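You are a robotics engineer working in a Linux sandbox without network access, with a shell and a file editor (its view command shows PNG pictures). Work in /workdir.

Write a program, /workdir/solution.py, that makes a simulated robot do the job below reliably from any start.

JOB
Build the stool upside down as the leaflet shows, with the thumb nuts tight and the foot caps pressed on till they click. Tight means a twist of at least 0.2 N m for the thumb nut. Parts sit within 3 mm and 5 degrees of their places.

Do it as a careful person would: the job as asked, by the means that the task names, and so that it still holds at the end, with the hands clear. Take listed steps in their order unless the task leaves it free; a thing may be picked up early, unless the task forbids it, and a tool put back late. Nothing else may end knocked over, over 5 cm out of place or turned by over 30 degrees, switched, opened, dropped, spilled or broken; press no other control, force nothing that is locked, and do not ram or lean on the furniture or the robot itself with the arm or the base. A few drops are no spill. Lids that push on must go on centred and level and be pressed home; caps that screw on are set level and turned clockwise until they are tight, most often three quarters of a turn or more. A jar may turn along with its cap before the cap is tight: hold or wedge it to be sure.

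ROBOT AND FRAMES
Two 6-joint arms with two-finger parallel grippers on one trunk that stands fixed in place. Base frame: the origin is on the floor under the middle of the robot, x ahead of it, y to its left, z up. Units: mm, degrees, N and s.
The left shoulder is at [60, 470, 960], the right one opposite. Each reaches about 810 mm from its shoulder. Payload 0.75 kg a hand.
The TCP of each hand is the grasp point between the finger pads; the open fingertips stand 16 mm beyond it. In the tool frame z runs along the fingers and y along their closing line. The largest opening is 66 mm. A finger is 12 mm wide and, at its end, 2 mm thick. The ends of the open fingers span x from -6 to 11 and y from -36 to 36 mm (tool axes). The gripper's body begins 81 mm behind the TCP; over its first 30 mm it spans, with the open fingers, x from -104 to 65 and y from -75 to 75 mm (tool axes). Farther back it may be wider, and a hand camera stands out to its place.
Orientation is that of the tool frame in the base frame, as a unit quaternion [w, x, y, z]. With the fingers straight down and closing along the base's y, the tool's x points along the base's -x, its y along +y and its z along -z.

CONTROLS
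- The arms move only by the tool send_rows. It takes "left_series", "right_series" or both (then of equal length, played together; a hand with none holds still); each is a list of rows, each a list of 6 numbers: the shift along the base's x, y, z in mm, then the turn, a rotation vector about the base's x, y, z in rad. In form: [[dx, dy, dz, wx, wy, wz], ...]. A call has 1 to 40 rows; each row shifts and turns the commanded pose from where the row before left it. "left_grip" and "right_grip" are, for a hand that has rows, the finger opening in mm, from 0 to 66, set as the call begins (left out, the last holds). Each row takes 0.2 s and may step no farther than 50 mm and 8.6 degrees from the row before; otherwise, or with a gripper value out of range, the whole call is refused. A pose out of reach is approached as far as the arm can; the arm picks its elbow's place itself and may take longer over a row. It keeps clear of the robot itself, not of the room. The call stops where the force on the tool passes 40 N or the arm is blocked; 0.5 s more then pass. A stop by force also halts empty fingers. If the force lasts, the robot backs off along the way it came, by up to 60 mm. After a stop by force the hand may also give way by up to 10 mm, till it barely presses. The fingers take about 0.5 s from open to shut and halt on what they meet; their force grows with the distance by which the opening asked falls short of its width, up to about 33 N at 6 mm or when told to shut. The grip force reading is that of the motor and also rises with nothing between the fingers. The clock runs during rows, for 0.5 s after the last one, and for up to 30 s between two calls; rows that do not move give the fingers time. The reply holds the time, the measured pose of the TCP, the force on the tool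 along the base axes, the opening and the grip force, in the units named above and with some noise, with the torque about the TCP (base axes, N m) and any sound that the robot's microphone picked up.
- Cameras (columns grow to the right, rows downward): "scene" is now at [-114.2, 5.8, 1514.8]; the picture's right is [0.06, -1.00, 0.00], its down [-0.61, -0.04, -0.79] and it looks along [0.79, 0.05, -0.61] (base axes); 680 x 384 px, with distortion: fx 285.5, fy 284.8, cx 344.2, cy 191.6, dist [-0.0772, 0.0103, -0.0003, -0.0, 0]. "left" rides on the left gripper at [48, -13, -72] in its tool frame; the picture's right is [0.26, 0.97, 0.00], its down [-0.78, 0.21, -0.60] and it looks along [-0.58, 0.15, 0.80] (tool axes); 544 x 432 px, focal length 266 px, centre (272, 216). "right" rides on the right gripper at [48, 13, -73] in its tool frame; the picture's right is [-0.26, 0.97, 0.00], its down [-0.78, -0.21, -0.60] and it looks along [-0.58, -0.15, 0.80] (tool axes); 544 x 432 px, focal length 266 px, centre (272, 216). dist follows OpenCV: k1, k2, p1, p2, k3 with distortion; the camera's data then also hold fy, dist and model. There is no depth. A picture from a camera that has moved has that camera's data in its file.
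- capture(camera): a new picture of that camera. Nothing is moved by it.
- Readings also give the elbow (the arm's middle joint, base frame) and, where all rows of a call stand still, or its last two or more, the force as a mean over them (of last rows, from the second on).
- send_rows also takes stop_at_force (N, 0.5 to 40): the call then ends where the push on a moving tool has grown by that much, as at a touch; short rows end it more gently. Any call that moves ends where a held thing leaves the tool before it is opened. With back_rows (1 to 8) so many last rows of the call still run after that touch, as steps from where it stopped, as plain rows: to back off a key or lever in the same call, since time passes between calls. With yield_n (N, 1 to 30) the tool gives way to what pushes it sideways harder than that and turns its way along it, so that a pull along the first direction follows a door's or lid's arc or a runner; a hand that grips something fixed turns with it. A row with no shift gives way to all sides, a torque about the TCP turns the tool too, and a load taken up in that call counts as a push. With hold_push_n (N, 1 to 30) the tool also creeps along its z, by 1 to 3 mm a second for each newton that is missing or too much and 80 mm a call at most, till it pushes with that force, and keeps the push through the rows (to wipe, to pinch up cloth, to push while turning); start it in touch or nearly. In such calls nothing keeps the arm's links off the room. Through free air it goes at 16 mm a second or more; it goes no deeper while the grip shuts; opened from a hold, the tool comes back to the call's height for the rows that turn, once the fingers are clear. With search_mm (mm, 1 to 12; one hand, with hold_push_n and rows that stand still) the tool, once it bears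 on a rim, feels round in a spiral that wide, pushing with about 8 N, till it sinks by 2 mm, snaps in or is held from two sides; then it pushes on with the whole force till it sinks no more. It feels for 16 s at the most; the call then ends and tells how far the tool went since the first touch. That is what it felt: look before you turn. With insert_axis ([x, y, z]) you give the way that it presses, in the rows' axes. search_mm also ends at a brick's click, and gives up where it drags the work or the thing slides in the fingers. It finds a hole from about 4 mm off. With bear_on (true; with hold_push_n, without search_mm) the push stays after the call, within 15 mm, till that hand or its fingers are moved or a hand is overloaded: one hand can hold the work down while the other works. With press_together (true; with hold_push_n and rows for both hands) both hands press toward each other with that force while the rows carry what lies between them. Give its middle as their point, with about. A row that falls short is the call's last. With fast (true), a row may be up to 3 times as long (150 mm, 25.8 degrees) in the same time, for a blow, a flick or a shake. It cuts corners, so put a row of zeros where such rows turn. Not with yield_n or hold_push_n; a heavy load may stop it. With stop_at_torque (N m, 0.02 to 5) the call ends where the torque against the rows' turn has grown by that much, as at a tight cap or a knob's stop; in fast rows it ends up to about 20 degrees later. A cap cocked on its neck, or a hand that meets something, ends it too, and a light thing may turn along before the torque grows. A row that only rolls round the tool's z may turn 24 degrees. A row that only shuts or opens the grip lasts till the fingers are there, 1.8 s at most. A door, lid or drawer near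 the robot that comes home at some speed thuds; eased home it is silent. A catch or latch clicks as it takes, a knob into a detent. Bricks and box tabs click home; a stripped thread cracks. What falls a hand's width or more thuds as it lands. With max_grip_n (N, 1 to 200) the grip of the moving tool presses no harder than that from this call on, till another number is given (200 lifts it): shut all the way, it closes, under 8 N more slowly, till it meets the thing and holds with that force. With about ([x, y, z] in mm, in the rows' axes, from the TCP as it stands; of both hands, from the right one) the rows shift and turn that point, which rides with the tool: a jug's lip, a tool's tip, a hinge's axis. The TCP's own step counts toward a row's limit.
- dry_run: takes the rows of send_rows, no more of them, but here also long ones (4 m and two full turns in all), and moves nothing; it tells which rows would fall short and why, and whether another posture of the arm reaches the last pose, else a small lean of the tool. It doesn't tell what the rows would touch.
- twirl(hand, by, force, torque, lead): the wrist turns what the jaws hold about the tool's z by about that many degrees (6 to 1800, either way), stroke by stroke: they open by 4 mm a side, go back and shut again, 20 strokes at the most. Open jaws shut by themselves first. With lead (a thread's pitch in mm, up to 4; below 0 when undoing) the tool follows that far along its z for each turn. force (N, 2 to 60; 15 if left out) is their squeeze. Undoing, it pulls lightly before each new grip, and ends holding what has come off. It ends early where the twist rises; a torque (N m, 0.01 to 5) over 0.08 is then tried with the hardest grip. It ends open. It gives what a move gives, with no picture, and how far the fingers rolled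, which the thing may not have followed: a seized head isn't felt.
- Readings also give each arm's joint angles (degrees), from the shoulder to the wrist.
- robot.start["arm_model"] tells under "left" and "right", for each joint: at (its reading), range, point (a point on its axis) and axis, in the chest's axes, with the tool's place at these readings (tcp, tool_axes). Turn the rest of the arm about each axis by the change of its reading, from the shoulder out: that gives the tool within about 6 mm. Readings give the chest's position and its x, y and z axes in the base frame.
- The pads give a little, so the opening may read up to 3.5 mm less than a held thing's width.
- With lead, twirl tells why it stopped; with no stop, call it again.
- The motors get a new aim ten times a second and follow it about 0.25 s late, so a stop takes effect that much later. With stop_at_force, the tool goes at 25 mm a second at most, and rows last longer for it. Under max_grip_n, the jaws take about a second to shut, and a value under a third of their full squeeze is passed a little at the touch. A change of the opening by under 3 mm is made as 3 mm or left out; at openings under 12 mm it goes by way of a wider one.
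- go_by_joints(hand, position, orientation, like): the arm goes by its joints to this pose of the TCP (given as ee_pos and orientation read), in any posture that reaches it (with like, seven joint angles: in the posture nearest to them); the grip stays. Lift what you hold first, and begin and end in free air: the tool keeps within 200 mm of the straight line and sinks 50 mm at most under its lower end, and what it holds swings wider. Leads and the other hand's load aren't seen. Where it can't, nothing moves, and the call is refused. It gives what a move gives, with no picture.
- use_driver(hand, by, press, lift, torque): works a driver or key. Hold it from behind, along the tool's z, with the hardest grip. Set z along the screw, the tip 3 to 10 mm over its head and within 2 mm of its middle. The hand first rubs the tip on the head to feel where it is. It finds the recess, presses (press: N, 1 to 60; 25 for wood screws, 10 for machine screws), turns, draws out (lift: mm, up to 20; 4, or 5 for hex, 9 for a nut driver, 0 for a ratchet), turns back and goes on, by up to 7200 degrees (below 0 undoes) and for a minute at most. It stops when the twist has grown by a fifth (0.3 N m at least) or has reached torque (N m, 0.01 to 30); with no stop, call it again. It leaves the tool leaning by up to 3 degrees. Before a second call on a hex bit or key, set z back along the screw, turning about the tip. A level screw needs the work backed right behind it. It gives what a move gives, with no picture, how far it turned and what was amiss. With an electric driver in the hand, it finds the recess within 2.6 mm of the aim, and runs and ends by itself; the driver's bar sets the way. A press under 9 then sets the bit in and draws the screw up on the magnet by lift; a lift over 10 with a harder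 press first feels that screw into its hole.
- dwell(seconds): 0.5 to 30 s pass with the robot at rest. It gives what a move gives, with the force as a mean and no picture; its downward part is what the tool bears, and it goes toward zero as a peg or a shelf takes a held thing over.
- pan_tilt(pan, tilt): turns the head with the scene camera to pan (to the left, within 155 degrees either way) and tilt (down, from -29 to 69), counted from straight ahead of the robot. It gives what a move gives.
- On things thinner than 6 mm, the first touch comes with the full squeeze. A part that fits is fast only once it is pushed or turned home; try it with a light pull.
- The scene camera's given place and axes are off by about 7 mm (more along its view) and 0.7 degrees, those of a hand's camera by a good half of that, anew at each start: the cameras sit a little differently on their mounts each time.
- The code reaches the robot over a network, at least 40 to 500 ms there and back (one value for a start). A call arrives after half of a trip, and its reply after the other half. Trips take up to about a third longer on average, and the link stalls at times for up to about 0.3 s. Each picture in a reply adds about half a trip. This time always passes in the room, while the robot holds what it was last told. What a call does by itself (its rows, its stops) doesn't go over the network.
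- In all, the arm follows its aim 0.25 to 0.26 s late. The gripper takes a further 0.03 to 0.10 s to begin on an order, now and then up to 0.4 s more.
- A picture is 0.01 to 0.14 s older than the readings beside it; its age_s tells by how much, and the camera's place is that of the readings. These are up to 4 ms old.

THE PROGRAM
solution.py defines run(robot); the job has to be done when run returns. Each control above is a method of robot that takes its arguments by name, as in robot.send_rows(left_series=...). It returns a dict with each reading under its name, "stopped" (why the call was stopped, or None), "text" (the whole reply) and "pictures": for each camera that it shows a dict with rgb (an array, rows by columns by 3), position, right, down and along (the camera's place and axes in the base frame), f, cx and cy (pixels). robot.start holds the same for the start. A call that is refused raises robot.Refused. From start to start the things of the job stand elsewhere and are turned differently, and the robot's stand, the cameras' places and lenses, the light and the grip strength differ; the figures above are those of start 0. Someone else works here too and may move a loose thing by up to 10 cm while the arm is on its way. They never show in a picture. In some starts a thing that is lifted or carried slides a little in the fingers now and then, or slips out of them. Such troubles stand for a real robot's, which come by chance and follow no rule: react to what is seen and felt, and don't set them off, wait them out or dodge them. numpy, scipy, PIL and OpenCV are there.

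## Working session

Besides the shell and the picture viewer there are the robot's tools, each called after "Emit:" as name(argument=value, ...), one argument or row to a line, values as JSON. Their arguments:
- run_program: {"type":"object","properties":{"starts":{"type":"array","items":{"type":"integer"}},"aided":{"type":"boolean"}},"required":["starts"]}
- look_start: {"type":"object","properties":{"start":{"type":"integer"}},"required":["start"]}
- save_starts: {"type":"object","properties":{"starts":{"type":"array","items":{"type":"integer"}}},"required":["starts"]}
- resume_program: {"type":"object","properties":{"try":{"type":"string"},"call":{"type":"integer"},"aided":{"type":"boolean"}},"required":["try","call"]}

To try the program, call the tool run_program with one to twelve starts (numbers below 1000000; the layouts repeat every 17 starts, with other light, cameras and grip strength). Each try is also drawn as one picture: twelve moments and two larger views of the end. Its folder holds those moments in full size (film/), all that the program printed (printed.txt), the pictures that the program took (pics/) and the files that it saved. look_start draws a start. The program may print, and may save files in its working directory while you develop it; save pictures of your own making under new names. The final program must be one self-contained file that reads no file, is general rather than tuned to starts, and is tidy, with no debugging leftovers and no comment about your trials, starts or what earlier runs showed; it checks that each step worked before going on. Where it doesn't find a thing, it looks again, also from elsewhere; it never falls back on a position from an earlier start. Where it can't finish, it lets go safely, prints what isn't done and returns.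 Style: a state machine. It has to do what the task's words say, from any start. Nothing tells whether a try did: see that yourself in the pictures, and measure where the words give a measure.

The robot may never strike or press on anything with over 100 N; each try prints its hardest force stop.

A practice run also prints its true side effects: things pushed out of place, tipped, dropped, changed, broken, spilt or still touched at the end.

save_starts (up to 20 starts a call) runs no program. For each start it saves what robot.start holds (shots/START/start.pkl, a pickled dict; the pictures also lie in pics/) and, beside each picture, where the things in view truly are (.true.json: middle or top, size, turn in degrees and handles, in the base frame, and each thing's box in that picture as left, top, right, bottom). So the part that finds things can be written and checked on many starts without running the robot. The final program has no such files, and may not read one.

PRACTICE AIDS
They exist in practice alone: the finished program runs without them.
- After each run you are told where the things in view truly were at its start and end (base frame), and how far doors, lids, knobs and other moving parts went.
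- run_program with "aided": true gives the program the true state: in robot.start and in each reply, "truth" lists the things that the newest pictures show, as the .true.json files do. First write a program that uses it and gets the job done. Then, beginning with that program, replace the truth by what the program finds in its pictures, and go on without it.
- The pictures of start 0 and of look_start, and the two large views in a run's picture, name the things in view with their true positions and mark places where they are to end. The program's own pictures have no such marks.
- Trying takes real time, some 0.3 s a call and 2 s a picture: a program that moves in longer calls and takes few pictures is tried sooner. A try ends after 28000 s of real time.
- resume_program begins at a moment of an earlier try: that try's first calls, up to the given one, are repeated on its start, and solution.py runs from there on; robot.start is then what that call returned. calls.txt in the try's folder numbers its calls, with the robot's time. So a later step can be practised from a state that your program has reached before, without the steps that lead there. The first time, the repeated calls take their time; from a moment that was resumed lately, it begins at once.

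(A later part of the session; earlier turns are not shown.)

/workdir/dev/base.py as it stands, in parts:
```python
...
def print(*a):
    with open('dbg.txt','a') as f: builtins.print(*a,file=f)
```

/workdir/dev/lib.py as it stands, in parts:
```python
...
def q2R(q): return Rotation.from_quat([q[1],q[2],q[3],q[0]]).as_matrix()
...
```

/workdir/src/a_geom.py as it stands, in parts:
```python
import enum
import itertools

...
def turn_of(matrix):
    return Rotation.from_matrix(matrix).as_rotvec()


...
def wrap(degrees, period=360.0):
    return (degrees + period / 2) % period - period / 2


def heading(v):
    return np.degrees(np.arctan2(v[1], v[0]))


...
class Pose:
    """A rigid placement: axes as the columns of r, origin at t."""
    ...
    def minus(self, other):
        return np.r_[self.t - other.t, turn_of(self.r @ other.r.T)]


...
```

```bash
cd /workdir && cat > dev/an3.py <<'EOF'
exec(open('/workdir/dev/lib.py').read())
sys.path.insert(0,'dev'); from kin import Kin,J
L=pickle.load(open('runs/006_start1/log.pkl','rb')); st=L[0][1]
qr=None
for tag,r in L:
    if 'cmd' not in r or tag[:4] not in('step',): continue
    h,p,R=r['cmd']; K=Kin(st['arm_model'][h]); q0=np.array(r[h+'_joint angles'])[J]
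    q=K.ik(np.array(r[h+'_ee_pos']),q2R(r[h+'_orientation']),q0); qc=K.ik(p,R,q0)
    if qr is None: qr=qc
    print(tag,r['time'],' | '.join('%5.2f %5.2f'%(qc[j]-qr[j],(q[j]+q0[j])/2-qr[j]) for j in range(6)))
EOF
python3 dev/an3.py
```

```text
step0 23.0  0.00  0.42 |  0.00 -0.75 |  0.00  1.16 |  0.00 -0.41 |  0.00 -0.45 |  0.00  0.52
step0 23.8 -0.20  0.11 |  0.21 -0.50 | -0.35  0.78 | -0.00 -0.31 |  0.14 -0.37 | -0.20  0.38
step0 24.6 -0.40 -0.11 |  0.43 -0.36 | -0.71  0.65 | -0.00 -0.31 |  0.28 -0.34 | -0.40  0.16
step0 25.4 -0.60 -0.22 |  0.64 -0.13 | -1.07  0.08 | -0.00 -0.31 |  0.43 -0.05 | -0.60  0.04
step0 26.1 -0.80 -0.42 |  0.86  0.15 | -1.43 -0.25 | -0.00 -0.36 |  0.57  0.09 | -0.80 -0.18
step0 27.0 -1.19 -0.89 |  1.30  0.67 | -2.16 -1.04 | -0.00 -0.36 |  0.87  0.36 | -1.19 -0.66
step0 27.8 -1.57 -1.20 |  1.74  1.07 | -2.91 -1.77 | -0.00 -0.36 |  1.17  0.69 | -1.57 -1.02
step0 28.6 -1.38 -1.29 |  1.52  1.09 | -2.53 -1.83 | -0.00 -0.36 |  1.02  0.68 | -1.38 -1.06
step0 29.4 -1.19 -1.20 |  1.30  1.10 | -2.16 -1.84 | -0.00 -0.36 |  0.87  0.69 | -1.19 -1.02
step0 30.2 -0.99 -1.10 |  1.08  1.11 | -1.80 -1.80 | -0.00 -0.36 |  0.72  0.69 | -0.99 -0.92
step0 30.9 -0.80 -0.89 |  0.86  1.14 | -1.43 -1.24 | -0.00 -0.40 |  0.57  0.51 | -0.80 -0.71
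step0 31.8 -0.60 -0.71 |  0.64  1.13 | -1.07 -0.93 | -0.00 -0.39 |  0.43  0.34 | -0.60 -0.54
step0 32.6 -0.40 -0.50 |  0.43  1.11 | -0.71 -0.66 | -0.00 -0.39 |  0.28  0.27 | -0.40 -0.33
step0 33.4 -0.20 -0.29 |  0.21  1.10 | -0.35 -0.34 | -0.00 -0.42 |  0.14  0.14 | -0.20 -0.10
step0 34.2  0.00 -0.10 | -0.00  1.06 |  0.00  0.02 |  0.00 -0.42 | -0.00 -0.05 |  0.00  0.13
step0 35.0  0.20  0.12 | -0.21  1.06 |  0.35  0.50 |  0.00 -0.41 | -0.14 -0.30 |  0.20  0.36
step0 35.9  0.61  0.46 | -0.63  0.84 |  1.05  1.21 |  0.00 -0.40 | -0.41 -0.60 |  0.61  0.64
step0 36.6  1.02  0.89 | -1.05  0.26 |  1.73  1.89 |  0.00 -0.39 | -0.68 -0.76 |  1.02  1.07
step0 37.5  0.82  0.91 | -0.84  0.22 |  1.39  1.94 |  0.00 -0.44 | -0.55 -0.81 |  0.82  1.12
step0 38.3  0.61  0.89 | -0.63  0.22 |  1.05  1.92 |  0.00 -0.44 | -0.41 -0.78 |  0.61  1.10
step0 39.0  0.41  0.80 | -0.42  0.17 |  0.70  1.79 |  0.00 -0.45 | -0.28 -0.74 |  0.41  1.01
step0 39.8  0.20  0.51 | -0.21  0.19 |  0.35  1.53 |  0.00 -0.46 | -0.14 -0.60 |  0.20  0.77
step1 40.7  0.02  0.39 | -0.45  0.16 |  0.75  1.43 |  0.00 -0.42 | -0.30 -0.69 |  0.02  0.63
step1 41.4 -0.16  0.21 | -0.69  0.16 |  1.15  1.41 |  0.00 -0.42 | -0.45 -0.67 | -0.16  0.51
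step1 42.3 -0.34  0.00 | -0.93  0.15 |  1.54  1.49 |  0.00 -0.47 | -0.61 -0.66 | -0.34  0.33
step1 43.1 -0.52 -0.19 | -1.17  0.16 |  1.93  1.94 | -0.00 -0.41 | -0.76 -0.84 | -0.52  0.16
step1 43.8 -0.70 -0.40 | -1.40 -0.14 |  2.32  2.60 | -0.00 -0.41 | -0.91 -1.07 | -0.70 -0.16
step1 44.7 -1.07 -0.80 | -1.87 -0.64 |  3.09  3.32 | -0.00 -0.42 | -1.21 -1.30 | -1.07 -0.56
step1 45.5 -1.45 -1.12 | -2.34 -0.96 |  3.85  4.01 | -0.00 -0.42 | -1.51 -1.61 | -1.45 -0.92
step1 46.3 -1.26 -1.12 | -2.11 -0.97 |  3.47  4.03 | -0.00 -0.42 | -1.36 -1.62 | -1.26 -0.92
step1 47.1 -1.07 -1.10 | -1.87 -1.03 |  3.09  4.01 | -0.00 -0.42 | -1.21 -1.60 | -1.07 -0.90
step1 47.9 -0.89 -0.96 | -1.64 -1.03 |  2.70  3.91 | -0.00 -0.47 | -1.06 -1.59 | -0.89 -0.69
step1 48.7 -0.70 -0.77 | -1.40 -1.05 |  2.32  3.60 | -0.00 -0.43 | -0.91 -1.47 | -0.70 -0.53
step1 49.5 -0.52 -0.58 | -1.17 -1.03 |  1.93  3.11 | -0.00 -0.44 | -0.76 -1.37 | -0.52 -0.38
step1 50.3 -0.34 -0.41 | -0.93 -1.02 |  1.54  2.78 |  0.00 -0.39 | -0.61 -1.09 | -0.34 -0.24
step1 51.0 -0.16 -0.21 | -0.69 -1.04 |  1.15  2.50 |  0.00 -0.40 | -0.45 -1.10 | -0.16 -0.03
step1 51.9  0.02 -0.08 | -0.45 -1.02 |  0.75  2.10 |  0.00 -0.45 | -0.30 -0.99 |  0.02  0.18
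step1 52.7  0.20  0.20 | -0.21 -0.96 |  0.35  1.67 |  0.00 -0.46 | -0.14 -0.75 |  0.20  0.41
step1 53.5  0.55  0.52 |  0.27 -0.44 | -0.45  0.88 |  0.00 -0.46 |  0.18 -0.52 |  0.55  0.73
step1 54.3  0.90  0.92 |  0.76  0.09 | -1.27 -0.03 |  0.00 -0.46 |  0.51 -0.15 |  0.90  1.13
step1 55.2  0.73  0.92 |  0.52  0.15 | -0.86 -0.10 |  0.00 -0.46 |  0.34 -0.08 |  0.73  1.13
step1 56.0  0.55  0.92 |  0.27  0.15 | -0.45 -0.10 |  0.00 -0.46 |  0.18 -0.09 |  0.55  1.13
step1 56.7  0.38  0.69 |  0.03  0.11 | -0.05  0.03 |  0.00 -0.46 |  0.02 -0.13 |  0.38  0.95
step1 57.5  0.20  0.51 | -0.21  0.11 |  0.35  0.44 |  0.00 -0.40 | -0.14 -0.32 |  0.20  0.74
step2 58.4  0.20  0.51 | -0.41  0.11 |  0.23  0.54 |  0.00 -0.39 |  0.18 -0.29 |  0.20  0.74
step2 59.1  0.20  0.51 | -0.60  0.10 |  0.10  0.60 | -0.00 -0.39 |  0.50 -0.16 |  0.20  0.73
step2 60.0  0.20  0.49 | -0.79  0.06 | -0.03  0.60 | -0.00 -0.42 |  0.82  0.23 |  0.20  0.73
step2 60.8  0.20  0.50 | -0.97  0.07 | -0.17  0.56 | -0.00 -0.45 |  1.14  0.54 |  0.20  0.76
step2 61.6  0.20  0.49 | -1.16  0.04 | -0.30  0.53 | -0.00 -0.40 |  1.46  0.86 |  0.20  0.72
step2 62.5  0.20  0.49 | -1.53 -0.13 | -0.58  0.48 | -0.00 -0.42 |  2.11  1.63 |  0.20  0.78
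step2 63.2  0.20  0.48 | -1.89 -0.57 | -0.87  0.39 | -0.00 -0.42 |  2.76  2.20 |  0.20  0.77
step2 64.1  0.20  0.47 | -1.71 -0.60 | -0.73  0.25 | -0.00 -0.42 |  2.43  2.28 |  0.20  0.76
step2 64.8  0.20  0.47 | -1.53 -0.62 | -0.58  0.24 | -0.00 -0.42 |  2.11  2.18 |  0.20  0.76
step2 65.6  0.20  0.48 | -1.35 -0.65 | -0.44  0.23 | -0.00 -0.44 |  1.79  1.78 |  0.20  0.78
step2 66.4  0.20  0.47 | -1.16 -0.63 | -0.30  0.20 | -0.00 -0.42 |  1.46  1.33 |  0.20  0.76
step2 67.2  0.20  0.48 | -0.97 -0.63 | -0.17  0.20 | -0.00 -0.43 |  1.14  0.97 |  0.20  0.78
step2 68.0  0.20  0.41 | -0.79 -0.67 | -0.03  0.31 | -0.00 -0.39 |  0.82  0.76 |  0.20  0.63
step2 68.8  0.20  0.43 | -0.60 -0.65 |  0.10  0.28 | -0.00 -0.45 |  0.50  0.51 |  0.20  0.68
step2 69.6  0.20  0.40 | -0.41 -0.65 |  0.23  0.37 |  0.00 -0.41 |  0.18  0.15 |  0.20  0.63
step2 70.4  0.20  0.38 | -0.21 -0.65 |  0.35  0.41 |  0.00 -0.38 | -0.14 -0.17 |  0.20  0.59
step2 71.3  0.20  0.42 |  0.18 -0.58 |  0.60  0.81 |  0.00 -0.44 | -0.78 -0.86 |  0.20  0.66
step2 72.0  0.20  0.39 |  0.58 -0.15 |  0.83  0.98 |  0.00 -0.44 | -1.41 -1.46 |  0.20  0.70
step2 72.9  0.20  0.39 |  0.38 -0.15 |  0.71  1.02 |  0.00 -0.44 | -1.09 -1.49 |  0.20  0.70
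step2 73.7  0.20  0.37 |  0.18 -0.12 |  0.60  0.99 |  0.00 -0.38 | -0.78 -1.28 |  0.20  0.65
step2 74.4  0.20  0.40 | -0.02 -0.13 |  0.47  1.00 |  0.00 -0.46 | -0.46 -0.96 |  0.20  0.72
step2 75.2  0.20  0.39 | -0.21 -0.11 |  0.35  0.97 |  0.00 -0.45 | -0.14 -0.64 |  0.20  0.70
```

```bash
cd /workdir && cat > dev/an5.py <<'EOF'
exec(open('/workdir/dev/lib.py').read())
sys.path.insert(0,'dev'); from kin import Kin,J
np.set_printoptions(precision=4)
for h in('left','right'):
    O=[];M=[];E=[]
    for s in range(17):
        st=pickle.load(open(f'shots/{s}/start.pkl','rb')); K=Kin(st['arm_model'][h])
        p,R,Jm,A,P=K.fk(np.array([0,0,90,0,0,0.]),True); O.append(np.r_[P[1],P[2],P[4],p,turn_of(R@np.array([[0,0,1],[0,1,0],[-1,0,0]]).T)])
        d=st['pictures'][h]; T=Pose(K.R,K.tcp); c=Pose(Rotation.from_matrix(np.array([d['right'],d['down'],d['along']]).T).as_matrix(),d['position'])
        m=T.inv*c; M.append(np.r_[m.t,turn_of(m.r),d['f'],d['cx'],d['cy']])
        E.append(np.r_[st[h+'_ee_pos'],np.degrees(turn_of(q2R(st[h+'_orientation'])@np.diag([-1,1,-1])))])
    print(h,np.mean(O,0),'\n',np.std(O,0),'\n',np.mean(M,0),'\n',np.std(M,0)); print(np.array(E).round(1))
print(st.keys(), st['pictures']['left'].keys())
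print([ (pickle.load(open(f'shots/{s}/start.pkl','rb'))['pictures']['scene']['f']) for s in range(17)])
EOF
python3 dev/an5.py
```

```text
left [  60.      470.      960.      119.5548  470.0101 1259.9994  419.5714  470.0056 1260.0076  619.321   470.0028 1260.0647   -0.0008   -0.0008    0.    ] 
 [0.     0.     0.     0.0415 0.0234 0.0299 0.0324 0.0336 0.037  0.0457 0.0476 0.0592 0.0001 0.0001 0.0001] 
 [ 48.3494 -12.7462 -72.2657  -0.544   -0.4182   1.2643 266.1    272.     216.    ] 
 [0.8492 0.3411 0.754  0.0008 0.0011 0.001  0.     0.     0.    ]
[[ 369.1  270.8 1019.4    0.3    0.5    0. ]
 [ 362.2  349.  1025.7    0.1    0.6    0. ]
 [ 389.5  248.7 1014.5    0.2    0.6   -0.1]
 [ 431.   337.1 1012.     0.2    0.6   -0.1]
 [ 418.5  222.8  977.3    0.3    0.5   -0.1]
 [ 384.3  279.3  998.7    0.5    0.3   -0.1]
 [ 263.1  122.8 1071.4    0.5    0.2   -0.1]
 [ 326.3  137.8 1053.8    0.5    0.5    0. ]
 [ 325.5  140.8 1031.3    0.6    0.5    0. ]
 [ 340.1   98.9 1047.6    0.7    0.5   -0.1]
 [ 368.2  198.7  985.1    0.5    0.5   -0.1]
 [ 331.5  124.3 1021.7    0.5    0.3   -0.1]
 [ 321.5  148.6 1019.2    0.5    0.3   -0.1]
 [ 277.3   85.8 1055.2    0.7    0.5    0. ]
 [ 387.6  156.5  981.9    0.6    0.5   -0.1]
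 [ 264.9  119.6 1072.2    0.7    0.3    0. ]
 [ 364.2  366.4 1040.1    0.2    0.5    0.1]]
right [  60.     -470.      960.      119.5301 -469.9971 1260.0034  419.5317 -470.0046 1260.0099  619.2729 -470.0137 1260.1044    0.0008   -0.0009    0.    ] 
 [0.     0.     0.     0.044  0.0283 0.0236 0.0257 0.0291 0.0344 0.0528 0.0439 0.0618 0.0001 0.0001 0.0001] 
 [ 48.2548  12.9652 -72.1562  -0.4483  -0.582    1.7593 266.1    272.     216.    ] 
 [0.55   0.4972 0.1227 0.001  0.001  0.0011 0.     0.     0.    ]
[[ 283.   -62.8 1056.9   -0.7    0.3    0.1]
 [ 289.    17.2  954.2   -0.7    0.3    0.1]
 [ 348.3  -64.9  980.8   -0.7    0.5    0.1]
 [ 352.1  -23.5  953.2   -0.8    0.6    0.1]
 [ 329.2 -130.8 1052.7   -0.7    0.5    0. ]
 [ 351.9  -38.8 1010.    -0.6    0.5    0.1]
 [ 340.8  -95.7  982.8   -0.7    0.5    0.1]
 [ 340.6  -95.6 1034.6   -0.6    0.5    0.1]
 [ 371.  -193.3 1036.5   -0.3    0.5    0.1]
 [ 367.  -200.8 1021.7   -0.3    0.3    0.2]
 [ 273.5  -97.  1061.8   -0.5    0.3    0. ]
 [ 262.6 -123.8 1086.9   -0.5    0.2    0.1]
 [ 328.1 -133.2 1008.    -0.5    0.3   -0.1]
 [ 386.3 -227.1  995.8   -0.3    0.6    0.1]
 [ 370.4 -194.7 1028.4   -0.5    0.5    0.1]
 [ 359.9 -213.1  999.5   -0.5    0.3    0.1]
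 [ 352.8  -18.   954.    -0.7    0.5    0.2]]
dict_keys(['stopped', 'text', 'time', 'left_ee_pos', 'left_orientation', 'left_wrist_force', 'left_wrist_torque', 'left_gripper_width', 'left_gripper_force', 'left_joint angles', 'left_elbow', 'right_ee_pos', 'right_orientation', 'right_wrist_force', 'right_wrist_torque', 'right_gripper_width', 'right_gripper_force', 'right_joint angles', 'right_elbow', 'chest position', 'chest axes', 'head pan, tilt', 'pictures', 'arm_model']) dict_keys(['position', 'right', 'down', 'along', 'f', 'cx', 'cy', 'age_s', 'rgb'])
[285.5, 284.5, 352.0, 301.1, 307.7, 319.9, 301.5, 310.3, 326.9, 335.2, 318.8, 321.2, 285.1, 319.3, 318.1, 292.5, 287.2]
```

```bash
cd /workdir && cat > src/d_kin.py <<'EOF'


# ---------------------------------------------------------------- the arm's links

SIDES = {"left": 1, "right": -1}
UPPER_ARM, FOREARM, HAND = np.array([59.55, 0, 300.0]), 300.0, 199.72
TOOL_AXES = np.array([-Z, Y, X]).T
DOWN = np.diag([-1.0, 1.0, -1.0])
JOINT_LOW = np.array([-175, -104, 2, -175, -105, -175.0])
JOINT_HIGH = np.array([175, 70, 178, 175, 126, 175.0])


def about(axis, degrees):
    """A turn about the x (0), y (1) or z (2) axis."""
    c, s = math.cos(math.radians(degrees)), math.sin(math.radians(degrees))
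    if axis == 0:
        return np.array([[1, 0, 0], [0, c, -s], [0, s, c]])
    if axis == 1:
        return np.array([[c, 0, s], [0, 1, 0], [-s, 0, c]])
    return np.array([[c, -s, 0], [s, c, 0], [0, 0, 1]])


class Links:
    """Where the links of an arm lie. Both arms count their angles like the right one's waist."""

    def __init__(self, shoulder, q):
        waist = about(2, q[0])
        self.elbow = shoulder + waist @ about(1, q[1]) @ UPPER_ARM
        fore = waist @ about(1, q[1] + q[2] - 90)
        self.wrist = self.elbow + FOREARM * fore[:, 0]
        hand = fore @ about(0, q[3]) @ about(1, q[4])
        self.tool = Pose(hand @ about(0, q[5]) @ TOOL_AXES, self.wrist + HAND * hand[:, 0])
        self.axes = np.array([Z, waist[:, 1], waist[:, 1], fore[:, 0], hand[:, 1], hand[:, 0]])
        self.pivots = np.array([shoulder, shoulder, self.elbow, self.wrist, self.wrist, self.wrist])

    def rates(self, point):
        """The shift of a point on the hand and its turn, for each degree of each joint."""
        return np.radians(np.c_[np.cross(self.axes, point - self.pivots), self.axes].T)

    def loads(self):
        """The torque of the arm's own weight on each joint, in N m."""
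        centres = [0.3 * self.pivots[0] + 0.7 * self.elbow, 0.37 * self.elbow + 0.63 * self.wrist,
                   self.tool((-10, 0, -122))]
        moments = [np.cross(c - self.pivots, -Z) * weight for c, weight in zip(centres, (7.8e-3, 7.4e-3, 7e-3))]
        moments[0][2:] = 0
        moments[1][3:] = 0
        return np.sum(sum(moments) * self.axes, 1)


def solve_joints(shoulder, tool, near=None):
    """The angles that give this pose, elbow up; None where the wrist is out of reach."""
    d = tool.t - HAND * tool.r[:, 2] - shoulder
    span, upper = np.linalg.norm(d), np.linalg.norm(UPPER_ARM)
    if not 100 < span < upper + FOREARM - 0.5:
        return None
    rise = math.degrees(math.asin(d[2] / span))
    kink = math.degrees(math.atan2(UPPER_ARM[0], UPPER_ARM[2]))
    at_shoulder = math.degrees(math.acos((upper ** 2 + span ** 2 - FOREARM ** 2) / (2 * upper * span)))
    at_wrist = math.degrees(math.acos((FOREARM ** 2 + span ** 2 - upper ** 2) / (2 * FOREARM * span)))
    q1, q2, pitch = heading(d), 90 - kink - rise - at_shoulder, at_wrist - rise
    m = (about(2, q1) @ about(1, pitch)).T @ tool.r @ TOOL_AXES.T
    q4, q5, q6 = np.degrees([math.atan2(m[1, 0], -m[2, 0]), math.acos(np.clip(m[0, 0], -1, 1)), math.atan2(m[0, 1], m[0, 2])])
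    q = np.array([q1, q2, pitch + 90 - q2, q4, q5, q6])
    if near is not None:
        options = [q, q * (1, 1, 1, 1, -1, 1) + (0, 0, 0, 180, 0, 180)]
        q = min((near + wrap(o - near) for o in options), key=lambda o: np.abs(o - near).sum())
    return q
EOF
sed -i 's/^import itertools/import itertools\nimport math/' src/a_geom.py
sed -i 's/\[a-c\]_/[a-d]_/' dev/lib.py
cat > dev/t1.py <<'EOF'
exec(open('/workdir/dev/lib.py').read())
L=pickle.load(open('runs/006_start1/log.pkl','rb'))
for t,r in L[-90::6]:
  if 'left_ee_pos' in r:
    for h,s in SIDES.items():
        sh=np.array([60,470*s,960.]); q=np.array(r[h+'_joint angles'])[[0,1,3,4,5,6]]*(-s,1,1,-s,1,-s)
        T=Pose(q2R(r[h+'_orientation']),r[h+'_ee_pos']); print(h,solve_joints(sh,T,q)-q,Links(sh,solve_joints(sh,T)).tool.minus(T),Links(sh,q).loads())
EOF
python3 dev/t1.py | head -12
cat > dev/base2.py <<'EOF'

import pickle, builtins, time
np.set_printoptions(precision=2,suppress=True,linewidth=220)
def dbg(*a):
    with open('dbg.txt','a') as f: builtins.print(*a,file=f)
def q2R(q): return Rotation.from_quat([q[1],q[2],q[3],q[0]]).as_matrix()
def R2q(R):
    q=Rotation.from_matrix(R).as_quat(); return [float(q[3]),float(q[0]),float(q[1]),float(q[2])]
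class Rig:
    def __init__(s,robot):
        s.r=robot; s.last=robot.start; s.log=[('start',robot.start)]
        s.sh={h:np.array([60,470*k,960.]) for h,k in SIDES.items()}
        s.aim={h:solve_joints(s.sh[h],Pose(DOWN,s.last[h+'_ee_pos'])) for h in SIDES}
    def q(s,h):
        k=SIDES[h]; q=np.array(s.last[h+'_joint angles'])[[0,1,3,4,5,6]]*(-k,1,1,-k,1,-k)
        return (q+solve_joints(s.sh[h],Pose(q2R(s.last[h+'_orientation']),s.last[h+'_ee_pos']),q))/2
    def rec(s,tag,r,h=None):
        s.last=r; r['aim']={k:v.copy() for k,v in s.aim.items()}; r['q']={k:s.q(k) for k in SIDES}; s.log.append((tag,r))
        if h: dbg(tag,h[0],r['time'],'q',s.q(h).round(),'e',s.q(h)-s.aim[h],'F',r[h+'_wrist_force'],r['stopped'] or '')
        return r
    def rows(s,h,qs):
        P=[Links(s.sh[h],q).tool for q in [s.aim[h]]+list(qs)]; s.aim[h]=np.array(qs[-1],float)
        return [[float(v) for v in b.minus(a)] for a,b in zip(P,P[1:])]
    def path(s,h,q,still=0):
        for n in range(1,40):
            qs=[s.aim[h]+(q-s.aim[h])*(i+1)/n for i in range(n)]
            P=[Links(s.sh[h],x).tool for x in [s.aim[h]]+qs]; d=np.array([b.minus(a) for a,b in zip(P,P[1:])])
            if np.linalg.norm(d[:,:3],axis=1).max()<40 and np.linalg.norm(d[:,3:],axis=1).max()<.145: break
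        return qs+[q]*still
    def moveq(s,h,q,still=0,tag='move',grip=None,**kw):
        a={h+'_series':s.rows(h,s.path(h,q,still))}
        if grip is not None: a[h+'_grip']=grip
        return s.rec(tag,s.r.send_rows(**a,**kw),h)
    def move(s,h,P,**kw): return s.moveq(h,solve_joints(s.sh[h],P,s.aim[h]),**kw)
    def gbj(s,h,P,tag='gbj'):
        s.aim[h]=solve_joints(s.sh[h],P,s.aim[h]); k=SIDES[h]; like=np.insert(s.aim[h]*(-k,1,1,-k,1,-k),2,0)
        r=s.r.go_by_joints(hand=h,position=[float(v) for v in P.t],orientation=R2q(P.r),like=[float(v) for v in like]); return s.rec(tag,r,h)
    def cap(s,c,tag='cap'):
        r=s.r.capture(camera=c); s.log.append((tag,r)); return r
    def save(s): pickle.dump(s.log,open('log.pkl','wb'))
def extra(r): return [l for l in r['text'].split('\n') if not l.startswith(('left_','right_','time','chest','head'))]
EOF
cat > dev/e4.py <<'EOF'
def run(robot):
    g=Rig(robot)
    r=robot.dry_run(left_series=[[0,0,0,0,0,0.]]); dbg(r.keys(),r['text'])
    r=robot.dry_run(left_series=[[900,0,0,0,0,0.]]); dbg(r['text'])
    for h,s in (('right',-1),('left',1)): g.move(h,Pose(DOWN,[330,330*s,1050]))
    for h,s in SIDES.items():
        r=g.gbj(h,Pose(DOWN,[330,330*s,1045])); dbg(extra(r))
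        r=g.gbj(h,Pose(about(2,-20*s)@DOWN,[340,130*s,990])); dbg(extra(r))
        for w in (66,40,26,16,0,66):
            g.moveq(h,g.aim[h],still=3,grip=w,tag='grip'); g.cap(h)
        for P in (Pose(DOWN,[340,300*s,1000]),Pose(about(1,-15)@DOWN,[520,90*s,990]),Pose(about(1,-60)@DOWN,[650,330*s,1000])):
            g.move(h,P); q=g.aim[h].copy()
            for d in (1,-1,1,-1):
                g.moveq(h,q+d*np.array([1.5,-2.2,2,2,2,2]),still=1,tag='band')
            g.moveq(h,q,still=1,tag='mid')
        g.move(h,Pose(DOWN,[380,330*s,1000]))
        q=g.aim[h].copy()
        for a in (60,120,60,0,-60,-120,-60,0):
            r=g.rec('roll',robot.send_rows(**{h+'_series':g.rows(h,[g.aim[h]+(q+[0,0,0,0,0,a]-g.aim[h])*(i+1)/3 for i in range(3)])}),h)
        if h=='left':
          for by in (45,180):
            r=g.rec('twirl',robot.twirl(hand=h,by=by),h); dbg(extra(r),r[h+'_gripper_width'])
          r=robot.dry_run(left_series=[[900,0,0,0,0,0.]]); dbg(r['text'])
          g.moveq(h,g.aim[h],still=2,grip=66)
          g.gbj(h,Pose(DOWN,[330,330*s,1045]))
    g.save()
EOF
cat src/[a-d]_*.py dev/base2.py dev/e4.py > solution.py
```

```text
left [-0.02 -0.02  0.05 -0.04 -0.08 -0.13] [ 0. -0.  0. -0. -0. -0.] [ 0.    6.27  3.36  0.01  0.11 -0.  ]
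right [-0.03  0.03  0.02  0.   -0.03  0.06] [-0.  0.  0. -0.  0. -0.] [0.   3.93 3.56 0.03 0.06 0.  ]
left [ 0.07 -0.02  0.02 -0.06 -0.15  0.08] [-0. -0.  0. -0. -0. -0.] [ 0.    4.13  3.26  0.    0.22 -0.  ]
right [-0.07  0.03  0.02  0.   -0.03  0.02] [ 0.  0.  0.  0. -0.  0.] [0.   3.93 3.56 0.03 0.06 0.  ]
left [ 0.03 -0.01 -0.03 -0.06  0.04 -0.02] [-0.  0.  0. -0. -0.  0.] [ 0.    6.61  3.35  0.06  0.04 -0.  ]
right [-0.07  0.03  0.02  0.   -0.03  0.02] [ 0.  0.  0.  0. -0.  0.] [0.   3.93 3.56 0.03 0.06 0.  ]
left [-0.04 -0.03  0.05 -0.04  0.05 -0.01] [-0.  0.  0.  0.  0. -0.] [0.   6.73 3.54 0.07 0.19 0.03]
right [-0.07  0.03  0.02  0.   -0.03  0.02] [ 0.  0.  0.  0. -0.  0.] [0.   3.93 3.56 0.03 0.06 0.  ]
left [-0.05 -0.03  0.05 -0.   -0.05 -0.12] [ 0.  0.  0. -0. -0. -0.] [ 0.    6.31  3.16 -0.05  0.09 -0.  ]
right [-0.06  0.01  0.02  0.   -0.02  0.03] [-0.  0.  0.  0. -0.  0.] [0.   3.93 3.56 0.03 0.06 0.  ]
left [ 0.02 -0.04  0.06 -0.01 -0.06  0.1 ] [ 0. -0.  0. -0. -0.  0.] [0.   7.04 3.3  0.04 0.23 0.01]
right [-0.06  0.01  0.02  0.   -0.02  0.03] [-0.  0.  0.  0. -0.  0.] [0.   3.93 3.56 0.03 0.06 0.  ]
```

Emit:
run_program(
  starts=[3,5,6,9],
)

```text
start 3: the program ran to its end; ended at 114 s after 91 calls; force stops 0; side effects: none; picture: runs/007_start3/film.png
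truly, at the start (base frame, mm): stool seat middle [430.0, 37.0, 761.0], turned -87.0 degrees; tie strap middle [382.0, 334.0, 756.0], turned -89.0 degrees; tie strap middle [436.0, 335.0, 756.0], turned -89.0 degrees; gold stool leg middle [522.0, 309.0, 829.0], turned 175.0 degrees; washer middle [390.0, -175.0, 759.0], turned -90.0 degrees; gold stool leg middle [681.0, 507.0, 829.0], turned -47.0 degrees; washer middle [390.0, -225.0, 759.0], turned -90.0 degrees; gold stool leg middle [641.0, -288.0, 829.0], turned -15.0 degrees; washer middle [390.0, -275.0, 759.0], turned -90.0 degrees; gold stool leg middle [490.0, -311.0, 829.0], turned 36.0 degrees; washer middle [390.0, -325.0, 759.0], turned -90.0 degrees; thumb nut middle [440.0, -426.0, 748.0], turned 72.0 degrees; foot cap middle [349.0, 544.0, 752.0], turned -31.0 degrees; thumb nut middle [451.0, -176.0, 748.0], turned -174.0 degrees; foot cap middle [460.0, 475.0, 752.0], turned 128.0 degrees; thumb nut middle [354.0, -388.0, 748.0], turned 109.0 degrees
truly, at the end (base frame, mm): stool seat middle [430.0, 37.0, 761.0], turned -87.0 degrees; tie strap middle [382.0, 334.0, 756.0], turned -89.0 degrees; tie strap middle [436.0, 335.0, 756.0], turned -89.0 degrees; gold stool leg middle [522.0, 309.0, 829.0], turned 175.0 degrees; washer middle [390.0, -175.0, 759.0], turned -90.0 degrees; gold stool leg middle [681.0, 507.0, 829.0], turned -47.0 degrees; washer middle [390.0, -225.0, 759.0], turned -90.0 degrees; gold stool leg middle [641.0, -288.0, 829.0], turned -15.0 degrees; washer middle [390.0, -275.0, 759.0], turned -90.0 degrees; gold stool leg middle [490.0, -311.0, 829.0], turned 36.0 degrees; washer middle [390.0, -325.0, 759.0], turned -90.0 degrees; thumb nut middle [440.0, -426.0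, 748.0], turned 72.0 degrees; foot cap middle [349.0, 544.0, 752.0], turned -31.0 degrees; thumb nut middle [451.0, -176.0, 748.0], turned -174.0 degrees; foot cap middle [460.0, 475.0, 752.0], turned 128.0 degrees; thumb nut middle [354.0, -388.0, 748.0], turned 109.0 degrees

start 5: the program ran to its end; ended at 112 s after 91 calls; force stops 0; side effects: none; picture: runs/007_start5/film.png
truly, at the start (base frame, mm): stool seat middle [450.0, 100.0, 761.0], turned -90.0 degrees; tie strap middle [401.0, 431.0, 756.0], turned -79.0 degrees; tie strap middle [453.0, 442.0, 756.0], turned -79.0 degrees; gold stool leg middle [574.0, 531.0, 829.0], turned -111.0 degrees; washer middle [323.0, -159.0, 759.0], turned -84.0 degrees; gold stool leg middle [564.0, 378.0, 829.0], turned -163.0 degrees; washer middle [329.0, -209.0, 759.0], turned -84.0 degrees; gold stool leg middle [528.0, -135.0, 829.0], turned -93.0 degrees; washer middle [335.0, -259.0, 759.0], turned -84.0 degrees; gold stool leg middle [749.0, -244.0, 829.0], turned -86.0 degrees; washer middle [340.0, -308.0, 759.0], turned -84.0 degrees; thumb nut middle [265.0, 37.0, 748.0], turned -70.0 degrees; foot cap middle [336.0, 305.0, 752.0], turned -85.0 degrees; thumb nut middle [269.0, -225.0, 748.0], turned 72.0 degrees; foot cap middle [424.0, 281.0, 752.0], turned 54.0 degrees; thumb nut middle [484.0, -297.0, 748.0], turned 64.0 degrees
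truly, at the end (base frame, mm): stool seat middle [450.0, 100.0, 761.0], turned -90.0 degrees; tie strap middle [401.0, 431.0, 756.0], turned -79.0 degrees; tie strap middle [453.0, 442.0, 756.0], turned -79.0 degrees; gold stool leg middle [574.0, 531.0, 829.0], turned -111.0 degrees; washer middle [323.0, -159.0, 759.0], turned -84.0 degrees; gold stool leg middle [564.0, 378.0, 829.0], turned -163.0 degrees; washer middle [329.0, -209.0, 759.0], turned -84.0 degrees; gold stool leg middle [528.0, -135.0, 829.0], turned -93.0 degrees; washer middle [335.0, -259.0, 759.0], turned -84.0 degrees; gold stool leg middle [749.0, -244.0, 829.0], turned -86.0 degrees; washer middle [340.0, -308.0, 759.0], turned -84.0 degrees; thumb nut middle [265.0, 37.0, 748.0], turned -70.0 degrees; foot cap middle [336.0, 305.0, 752.0], turned -85.0 degrees; thumb nut middle [269.0, -225.0, 748.0], turned 72.0 degrees; foot cap middle [424.0, 281.0, 752.0], turned 54.0 degrees; thumb nut middle [484.0, -297.0, 748.0], turned 64.0 degrees

start 6: the program ran to its end; ended at 112 s after 91 calls; force stops 0; side effects: none; picture: runs/007_start6/film.png
truly, at the start (base frame, mm): stool seat middle [422.0, 26.0, 761.0], turned -2.0 degrees; tie strap middle [378.0, 300.0, 756.0], turned -90.0 degrees; tie strap middle [432.0, 300.0, 756.0], turned -90.0 degrees; gold stool leg middle [682.0, 374.0, 829.0], turned 10.0 degrees; washer middle [390.0, -225.0, 759.0], turned -90.0 degrees; gold stool leg middle [529.0, 456.0, 829.0], turned 28.0 degrees; washer middle [390.0, -275.0, 759.0], turned -90.0 degrees; gold stool leg middle [485.0, -358.0, 829.0], turned -169.0 degrees; washer middle [390.0, -325.0, 759.0], turned -90.0 degrees; gold stool leg middle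 [778.0, -385.0, 829.0], turned 0.0 degrees; washer middle [390.0, -375.0, 759.0], turned -90.0 degrees; thumb nut middle [545.0, -456.0, 748.0], turned -95.0 degrees; foot cap middle [536.0, 281.0, 752.0], turned 76.0 degrees; thumb nut middle [302.0, -201.0, 748.0], turned 131.0 degrees; foot cap middle [330.0, 219.0, 752.0], turned 53.0 degrees; thumb nut middle [388.0, -519.0, 748.0], turned -105.0 degrees
truly, at the end (base frame, mm): stool seat middle [422.0, 26.0, 761.0], turned -2.0 degrees; tie strap middle [378.0, 300.0, 756.0], turned -90.0 degrees; tie strap middle [432.0, 300.0, 756.0], turned -90.0 degrees; gold stool leg middle [682.0, 374.0, 829.0], turned 10.0 degrees; washer middle [390.0, -225.0, 759.0], turned -90.0 degrees; gold stool leg middle [529.0, 456.0, 829.0], turned 28.0 degrees; washer middle [390.0, -275.0, 759.0], turned -90.0 degrees; gold stool leg middle [485.0, -358.0, 829.0], turned -169.0 degrees; washer middle [390.0, -325.0, 759.0], turned -90.0 degrees; gold stool leg middle [778.0, -385.0, 829.0], turned 0.0 degrees; washer middle [390.0, -375.0, 759.0], turned -90.0 degrees; thumb nut middle [545.0, -456.0, 748.0], turned -95.0 degrees; foot cap middle [536.0, 281.0, 752.0], turned 76.0 degrees; thumb nut middle [302.0, -201.0, 748.0], turned 131.0 degrees; foot cap middle [330.0, 219.0, 752.0], turned 53.0 degrees; thumb nut middle [388.0, -519.0, 748.0], turned -105.0 degrees

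start 9: the program ran to its end; ended at 129 s after 91 calls; force stops 0; side effects: none; picture: runs/007_start9/film.png
truly, at the start (base frame, mm): stool seat middle [508.0, -26.0, 761.0], turned -177.0 degrees; tie strap middle [387.0, 236.0, 756.0], turned -82.0 degrees; tie strap middle [441.0, 244.0, 756.0], turned -82.0 degrees; gold stool leg middle [591.0, 240.0, 829.0], turned 75.0 degrees; washer middle [418.0, -281.0, 759.0], turned -97.0 degrees; gold stool leg middle [845.0, 271.0, 829.0], turned -58.0 degrees; washer middle [412.0, -331.0, 759.0], turned -97.0 degrees; gold stool leg middle [695.0, -370.0, 829.0], turned -128.0 degrees; washer middle [406.0, -381.0, 759.0], turned -97.0 degrees; gold stool leg middle [468.0, -556.0, 829.0], turned -28.0 degrees; washer middle [400.0, -430.0, 759.0], turned -97.0 degrees; thumb nut middle [309.0, -180.0, 748.0], turned -104.0 degrees; foot cap middle [307.0, 367.0, 752.0], turned 144.0 degrees; thumb nut middle [320.0, -305.0, 748.0], turned 87.0 degrees; foot cap middle [490.0, 364.0, 752.0], turned 177.0 degrees; thumb nut middle [563.0, -255.0, 748.0], turned -70.0 degrees
truly, at the end (base frame, mm): stool seat middle [508.0, -26.0, 761.0], turned -177.0 degrees; tie strap middle [387.0, 236.0, 756.0], turned -82.0 degrees; tie strap middle [441.0, 244.0, 756.0], turned -82.0 degrees; gold stool leg middle [591.0, 240.0, 829.0], turned 75.0 degrees; washer middle [418.0, -281.0, 759.0], turned -97.0 degrees; gold stool leg middle [845.0, 271.0, 829.0], turned -58.0 degrees; washer middle [412.0, -331.0, 759.0], turned -97.0 degrees; gold stool leg middle [695.0, -370.0, 829.0], turned -128.0 degrees; washer middle [406.0, -381.0, 759.0], turned -97.0 degrees; gold stool leg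 middle [468.0, -556.0, 829.0], turned -28.0 degrees; washer middle [400.0, -430.0, 759.0], turned -97.0 degrees; thumb nut middle [309.0, -180.0, 748.0], turned -104.0 degrees; foot cap middle [307.0, 367.0, 752.0], turned 144.0 degrees; thumb nut middle [320.0, -305.0, 748.0], turned 87.0 degrees; foot cap middle [490.0, 364.0, 752.0], turned 177.0 degrees; thumb nut middle [563.0, -255.0, 748.0], turned -70.0 degrees
```

```bash
cd /workdir && cat runs/007_start3/dbg.txt | cut -c1-330 | grep -v '^grip'
```

```text
dict_keys(['stopped', 'text', 'every row is in reach', 'pictures']) every row is in reach
left hand would fall short: row 1 (row 1: the arm is stretched; short by 738.0 mm and 0.0 degrees; no clear posture reaches the last pose from here)
move r 2.9 q [ 27.  -9. 101.   0.  89.  27.] e [-0.08  1.52 -2.8   0.08  2.49 -0.19] F [2.9, 0.9, 1.5] 
move l 4.1 q [-27.  -8. 102.   0.  88. -27.] e [ 0.01  1.9  -1.83  0.12  0.64  0.11] F [1.5, -1.5, 0.7] 
gbj l 5.0 q [-27.  -9. 104.   0.  87. -27.] e [-0.01  1.59 -0.27  0.04  0.6   0.1 ] F [3.4, -1.2, 1.7] 
[]
gbj l 6.3 q [-50.  17.  82.   0.  83. -30.] e [0.13 0.01 1.04 0.15 0.27 0.18] F [-2.3, 2.7, 0.0] 
[]
move l 18.7 q [-32.  -3. 107.   0.  78. -31.] e [-0.46  1.83 -0.19  0.13  0.11  0.11] F [2.4, -1.7, 0.8] 
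band l 19.8 q [-30.  -5. 109.   2.  79. -29.] e [ 0.08  1.96 -0.22 -0.24 -0.18  0.21] F [1.8, -0.9, 0.5] 
band l 21.0 q [-32.  -2. 106.  -2.  76. -33.] e [0.27 0.23 0.84 0.13 0.18 0.17] F [-3.1, 2.0, -1.0] 
band l 22.2 q [-30.  -5. 109.   2.  79. -29.] e [-0.03  1.73 -0.   -0.05 -0.46  0.09] F [2.1, -1.9, -0.4] 
band l 23.4 q [-33.  -2. 106.  -2.  76. -33.] e [0.17 0.45 0.57 0.12 0.45 0.01] F [-2.5, 1.7, -0.7] 
mid l 24.5 q [-31.  -3. 107.  -0.  77. -31.] e [-0.01  1.86 -0.1  -0.2  -0.55 -0.05] F [2.7, -3.0, 0.4] 
move l 27.1 q [-43.  49.  29.  10.  92. -42.] e [ 0.13 -0.7   3.09 -0.14 -1.26 -0.11] F [-4.8, 5.6, -2.0] 
band l 28.2 q [-41.  49.  29.  12.  95. -40.] e [-0.05  1.9   0.28 -0.34 -0.05 -0.14] F [2.6, -3.1, 0.6] 
band l 29.5 q [-44.  52.  25.   8.  91. -43.] e [ 0.34  0.5   0.54 -0.04  0.09  0.09] F [1.6, -2.0, 2.1] 
band l 30.7 q [-42.  50.  29.  12.  94. -40.] e [-0.08  2.4   1.1  -0.19 -0.67 -0.36] F [7.1, -5.7, 0.8] 
band l 31.9 q [-44.  52.  26.   8.  91. -43.] e [0.24 0.18 1.42 0.06 0.13 0.09] F [-5.2, 5.0, -1.7] 
mid l 33.0 q [-43.  52.  28.  10.  92. -41.] e [ 0.05  2.32  1.31 -0.29 -0.92  0.13] F [3.2, -3.3, -0.6] 
move l 36.0 q [-19.  24.  92.  64.  19. -73.] e [-0.23  2.84 -0.34  0.44  0.62 -0.68] F [4.1, -2.3, -0.4] 
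band l 37.0 q [-17.  22.  94.  65.  19. -69.] e [ 0.04  2.57 -0.24 -0.95 -0.41  0.62] F [5.0, -1.2, -1.3] 
band l 38.3 q [-20.  23.  91.  61.  16. -74.] e [ 0.06 -0.12  1.34 -0.24  0.35  0.31] F [-3.5, 1.7, 0.3] 
band l 39.5 q [-17.  21.  94.  65.  20. -70.] e [-0.25  2.28  0.04 -0.57 -0.26  0.07] F [3.7, -1.3, -1.2] 
band l 40.8 q [-20.  24.  91.  62.  16. -74.] e [ 0.19  0.38  0.95  0.21 -0.17 -0.02] F [-3.0, 1.2, 1.2] 
mid l 41.8 q [-19.  24.  92.  63.  17. -72.] e [-0.05  2.56 -0.19 -0.44 -0.44  0.31] F [3.9, -1.6, -1.5] 
move l 44.6 q [-24.   1. 103.   0.  78. -24.] e [-0.    1.85  0.1   0.24 -0.57 -0.46] F [4.1, -1.6, 0.3] 
roll l 45.9 q [-24.   1. 103.  -0.  78.  36.] e [-0.06  1.77  0.19 -0.02 -0.19 -0.68] F [2.2, -0.5, 0.2] 
roll l 47.1 q [-24.   1. 103.   0.  78.  96.] e [-0.16  1.79  0.16  0.2  -0.13 -0.69] F [2.3, -0.7, -0.3] 
roll l 48.3 q [-24.   1. 103.  -0.  78.  37.] e [-0.08  1.75  0.2  -0.07 -0.18  0.51] F [1.5, -1.2, 0.2] 
roll l 49.5 q [-24.   1. 103.  -0.  78. -23.] e [-0.06  1.73  0.21 -0.11 -0.19  0.54] F [2.5, -0.7, 0.4] 
roll l 50.8 q [-24.   1. 103.  -0.  78. -83.] e [-0.06  1.67  0.21 -0.1  -0.09  0.74] F [1.4, -1.1, -1.1] 
roll l 52.0 q [ -24.    1.  103.   -0.   78. -143.] e [-0.03  1.68  0.19 -0.11 -0.04  0.72] F [1.5, -1.1, -0.6] 
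roll l 53.2 q [-24.   1. 103.  -0.  78. -84.] e [ 0.09  1.67  0.21 -0.16 -0.08 -0.43] F [0.7, -0.3, -1.0] 
roll l 54.5 q [-24.   1. 103.  -0.  78. -24.] e [ 0.03  1.65  0.21 -0.01 -0.09 -0.55] F [2.1, -0.5, 0.3] 
twirl l 59.0 q [-24.   1. 103.   0.  78. -24.] e [-0.08  1.54  0.32  0.12 -0.12 -0.1 ] F [1.7, -1.5, 1.0] the jaws are shut, and hold nothing
['fingers rolled: 0.0', 'strokes: 0', 'stopped: the jaws are shut, and hold nothing'] 0.0
twirl l 61.1 q [-24.   1. 103.   0.  78. -24.] e [-0.06  1.47  0.31  0.12 -0.09 -0.08] F [3.1, -1.7, 0.3] the jaws are shut, and hold nothing
['fingers rolled: 0.0', 'strokes: 0', 'stopped: the jaws are shut, and hold nothing'] 0.0
left hand would fall short: row 1 (row 1: the arm is stretched; short by 682.0 mm and 0.0 degrees; no clear posture reaches the last pose from here)
move l 62.9 q [-24.   1. 103.   0.  78. -24.] e [-0.08  1.48  0.29  0.22 -0.06 -0.11] F [1.3, 0.1, -1.0] 
gbj l 63.9 q [-27.  -9. 104.   0.  86. -27.] e [ 0.04  1.69 -0.21  0.2  -0.36  0.08] F [2.5, -1.5, -0.3] 
gbj r 64.8 q [ 27. -10. 104.   0.  86.  27.] e [-0.2   0.53 -0.24  0.05  0.22 -0.14] F [1.3, 0.5, 1.9] 
[]
gbj r 66.2 q [50. 17. 82.  0. 83. 30.] e [-0.32  0.28  0.91  0.07  0.34 -0.17] F [-3.0, -3.3, -1.3] 
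[]
move r 78.6 q [ 32.  -3. 107.  -0.  77.  31.] e [ 0.26  2.03 -0.11 -0.04 -0.25 -0.26] F [3.1, 2.0, 0.5] 
band r 79.6 q [ 32.  -5. 109.   2.  79.  33.] e [-0.27  1.74  0.2  -0.11 -0.67 -0.21] F [3.4, 1.5, 0.9] 
band r 80.8 q [ 30.  -2. 106.  -2.  76.  29.] e [ 0.24  0.29  1.05  0.   -0.15  0.06] F [-2.6, -1.2, -1.1] 
band r 82.1 q [ 32.  -5. 109.   2.  79.  33.] e [-0.27  1.82 -0.05 -0.15 -0.59 -0.2 ] F [3.6, 2.0, -0.7] 
band r 83.3 q [ 30.  -2. 106.  -2.  76.  29.] e [-0.09  0.15  1.11  0.24 -0.08 -0.3 ] F [-2.4, -1.5, -1.2] 
mid r 84.3 q [ 31.  -3. 107.  -0.  77.  31.] e [-0.28  1.71  0.21 -0.21 -0.62 -0.26] F [3.1, 2.4, 0.3] 
move r 87.1 q [ 43.  50.  27. -10.  93.  41.] e [-0.25  0.51  0.99  0.36 -0.11 -0.09] F [-6.1, -4.9, -2.0] 
band r 88.1 q [44. 50. 30. -8. 94. 43.] e [-0.32  2.21  1.51  0.25 -0.61 -0.36] F [2.0, 3.4, -0.2] 
band r 89.3 q [ 41.  52.  26. -12.  91.  39.] e [-0.03 -0.1   1.99  0.47 -0.17 -0.1 ] F [-5.4, -4.3, -0.7] 
band r 90.6 q [44. 50. 29. -8. 94. 43.] e [-0.15  2.36  0.94 -0.07 -0.64 -0.25] F [6.3, 5.8, 1.6] 
band r 91.8 q [ 42.  53.  24. -12.  92.  40.] e [0.07 0.86 0.17 0.22 0.48 0.23] F [-5.1, -5.2, -1.3] 
mid r 92.8 q [ 43.  53.  26. -10.  93.  41.] e [-0.23  3.09 -0.23  0.07  0.04 -0.4 ] F [7.0, 5.9, 1.6] 
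move r 95.9 q [ 19.  24.  92. -64.  18.  73.] e [ 0.15  2.86 -0.39 -0.17  0.42  0.5 ] F [4.1, 1.7, -1.3] 
band r 97.1 q [ 20.  22.  94. -62.  20.  74.] e [-0.24  2.67 -0.19 -0.01 -0.28 -0.26] F [4.6, 1.5, -1.3] 
band r 98.1 q [ 17.  24.  90. -64.  16.  69.] e [ 0.16  0.87  0.23  1.31  0.35 -1.27] F [-3.5, -0.5, 1.2] 
band r 99.2 q [ 20.  22.  94. -62.  20.  75.] e [-0.11  2.7  -0.23 -0.4   0.03  0.66] F [4.9, 1.2, -0.8] 
band r 100.2 q [ 17.  24.  91. -65.  16.  70.] e [ 0.09  0.46  0.72  0.44  0.37 -0.25] F [-2.6, -1.2, 0.6] 
mid r 101.4 q [ 18.  24.  92. -64.  18.  72.] e [-0.15  2.65 -0.18  0.09  0.19 -0.16] F [3.8, 1.1, -0.8] 
move r 104.2 q [ 23.   1. 102.  -1.  78.  24.] e [-0.24  1.86 -0.29 -0.54 -0.34  0.41] F [3.6, 0.8, 0.6] 
roll r 105.4 q [ 23.   1. 102.   0.  78.  83.] e [-0.25  1.77 -0.12  0.05  0.06 -0.8 ] F [2.5, 1.1, 0.6] 
roll r 106.7 q [ 24.   1. 103.   0.  78. 143.] e [-0.08  1.63  0.09  0.02 -0.23 -0.58] F [4.5, 2.0, 1.3] 
roll r 107.9 q [ 24.   1. 103.  -0.  78.  84.] e [-0.04  1.61  0.12 -0.05 -0.24  0.6 ] F [2.7, 1.5, 1.4] 
roll r 109.1 q [ 24.   1. 103.  -0.  78.  24.] e [ 0.    1.53  0.22 -0.06 -0.28  0.82] F [3.4, 0.8, 0.9] 
roll r 110.3 q [ 24.   1. 103.  -0.  78. -36.] e [ 0.16  1.53  0.25 -0.13 -0.23  0.81] F [1.3, 0.2, -1.1] 
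roll r 111.6 q [ 24.   1. 103.  -0.  78. -96.] e [ 0.09  1.53  0.23 -0.08 -0.09  0.69] F [1.5, 0.4, -1.0] 
roll r 112.8 q [ 24.   1. 103.  -0.  78. -37.] e [ 0.08  1.55  0.19 -0.1   0.13 -0.19] F [2.1, 0.8, 0.1] 
roll r 114.0 q [ 24.   1. 103.  -0.  78.  23.] e [ 0.1   1.47  0.22 -0.12  0.01 -0.37] F [-0.8, 0.5, -0.7] 
```

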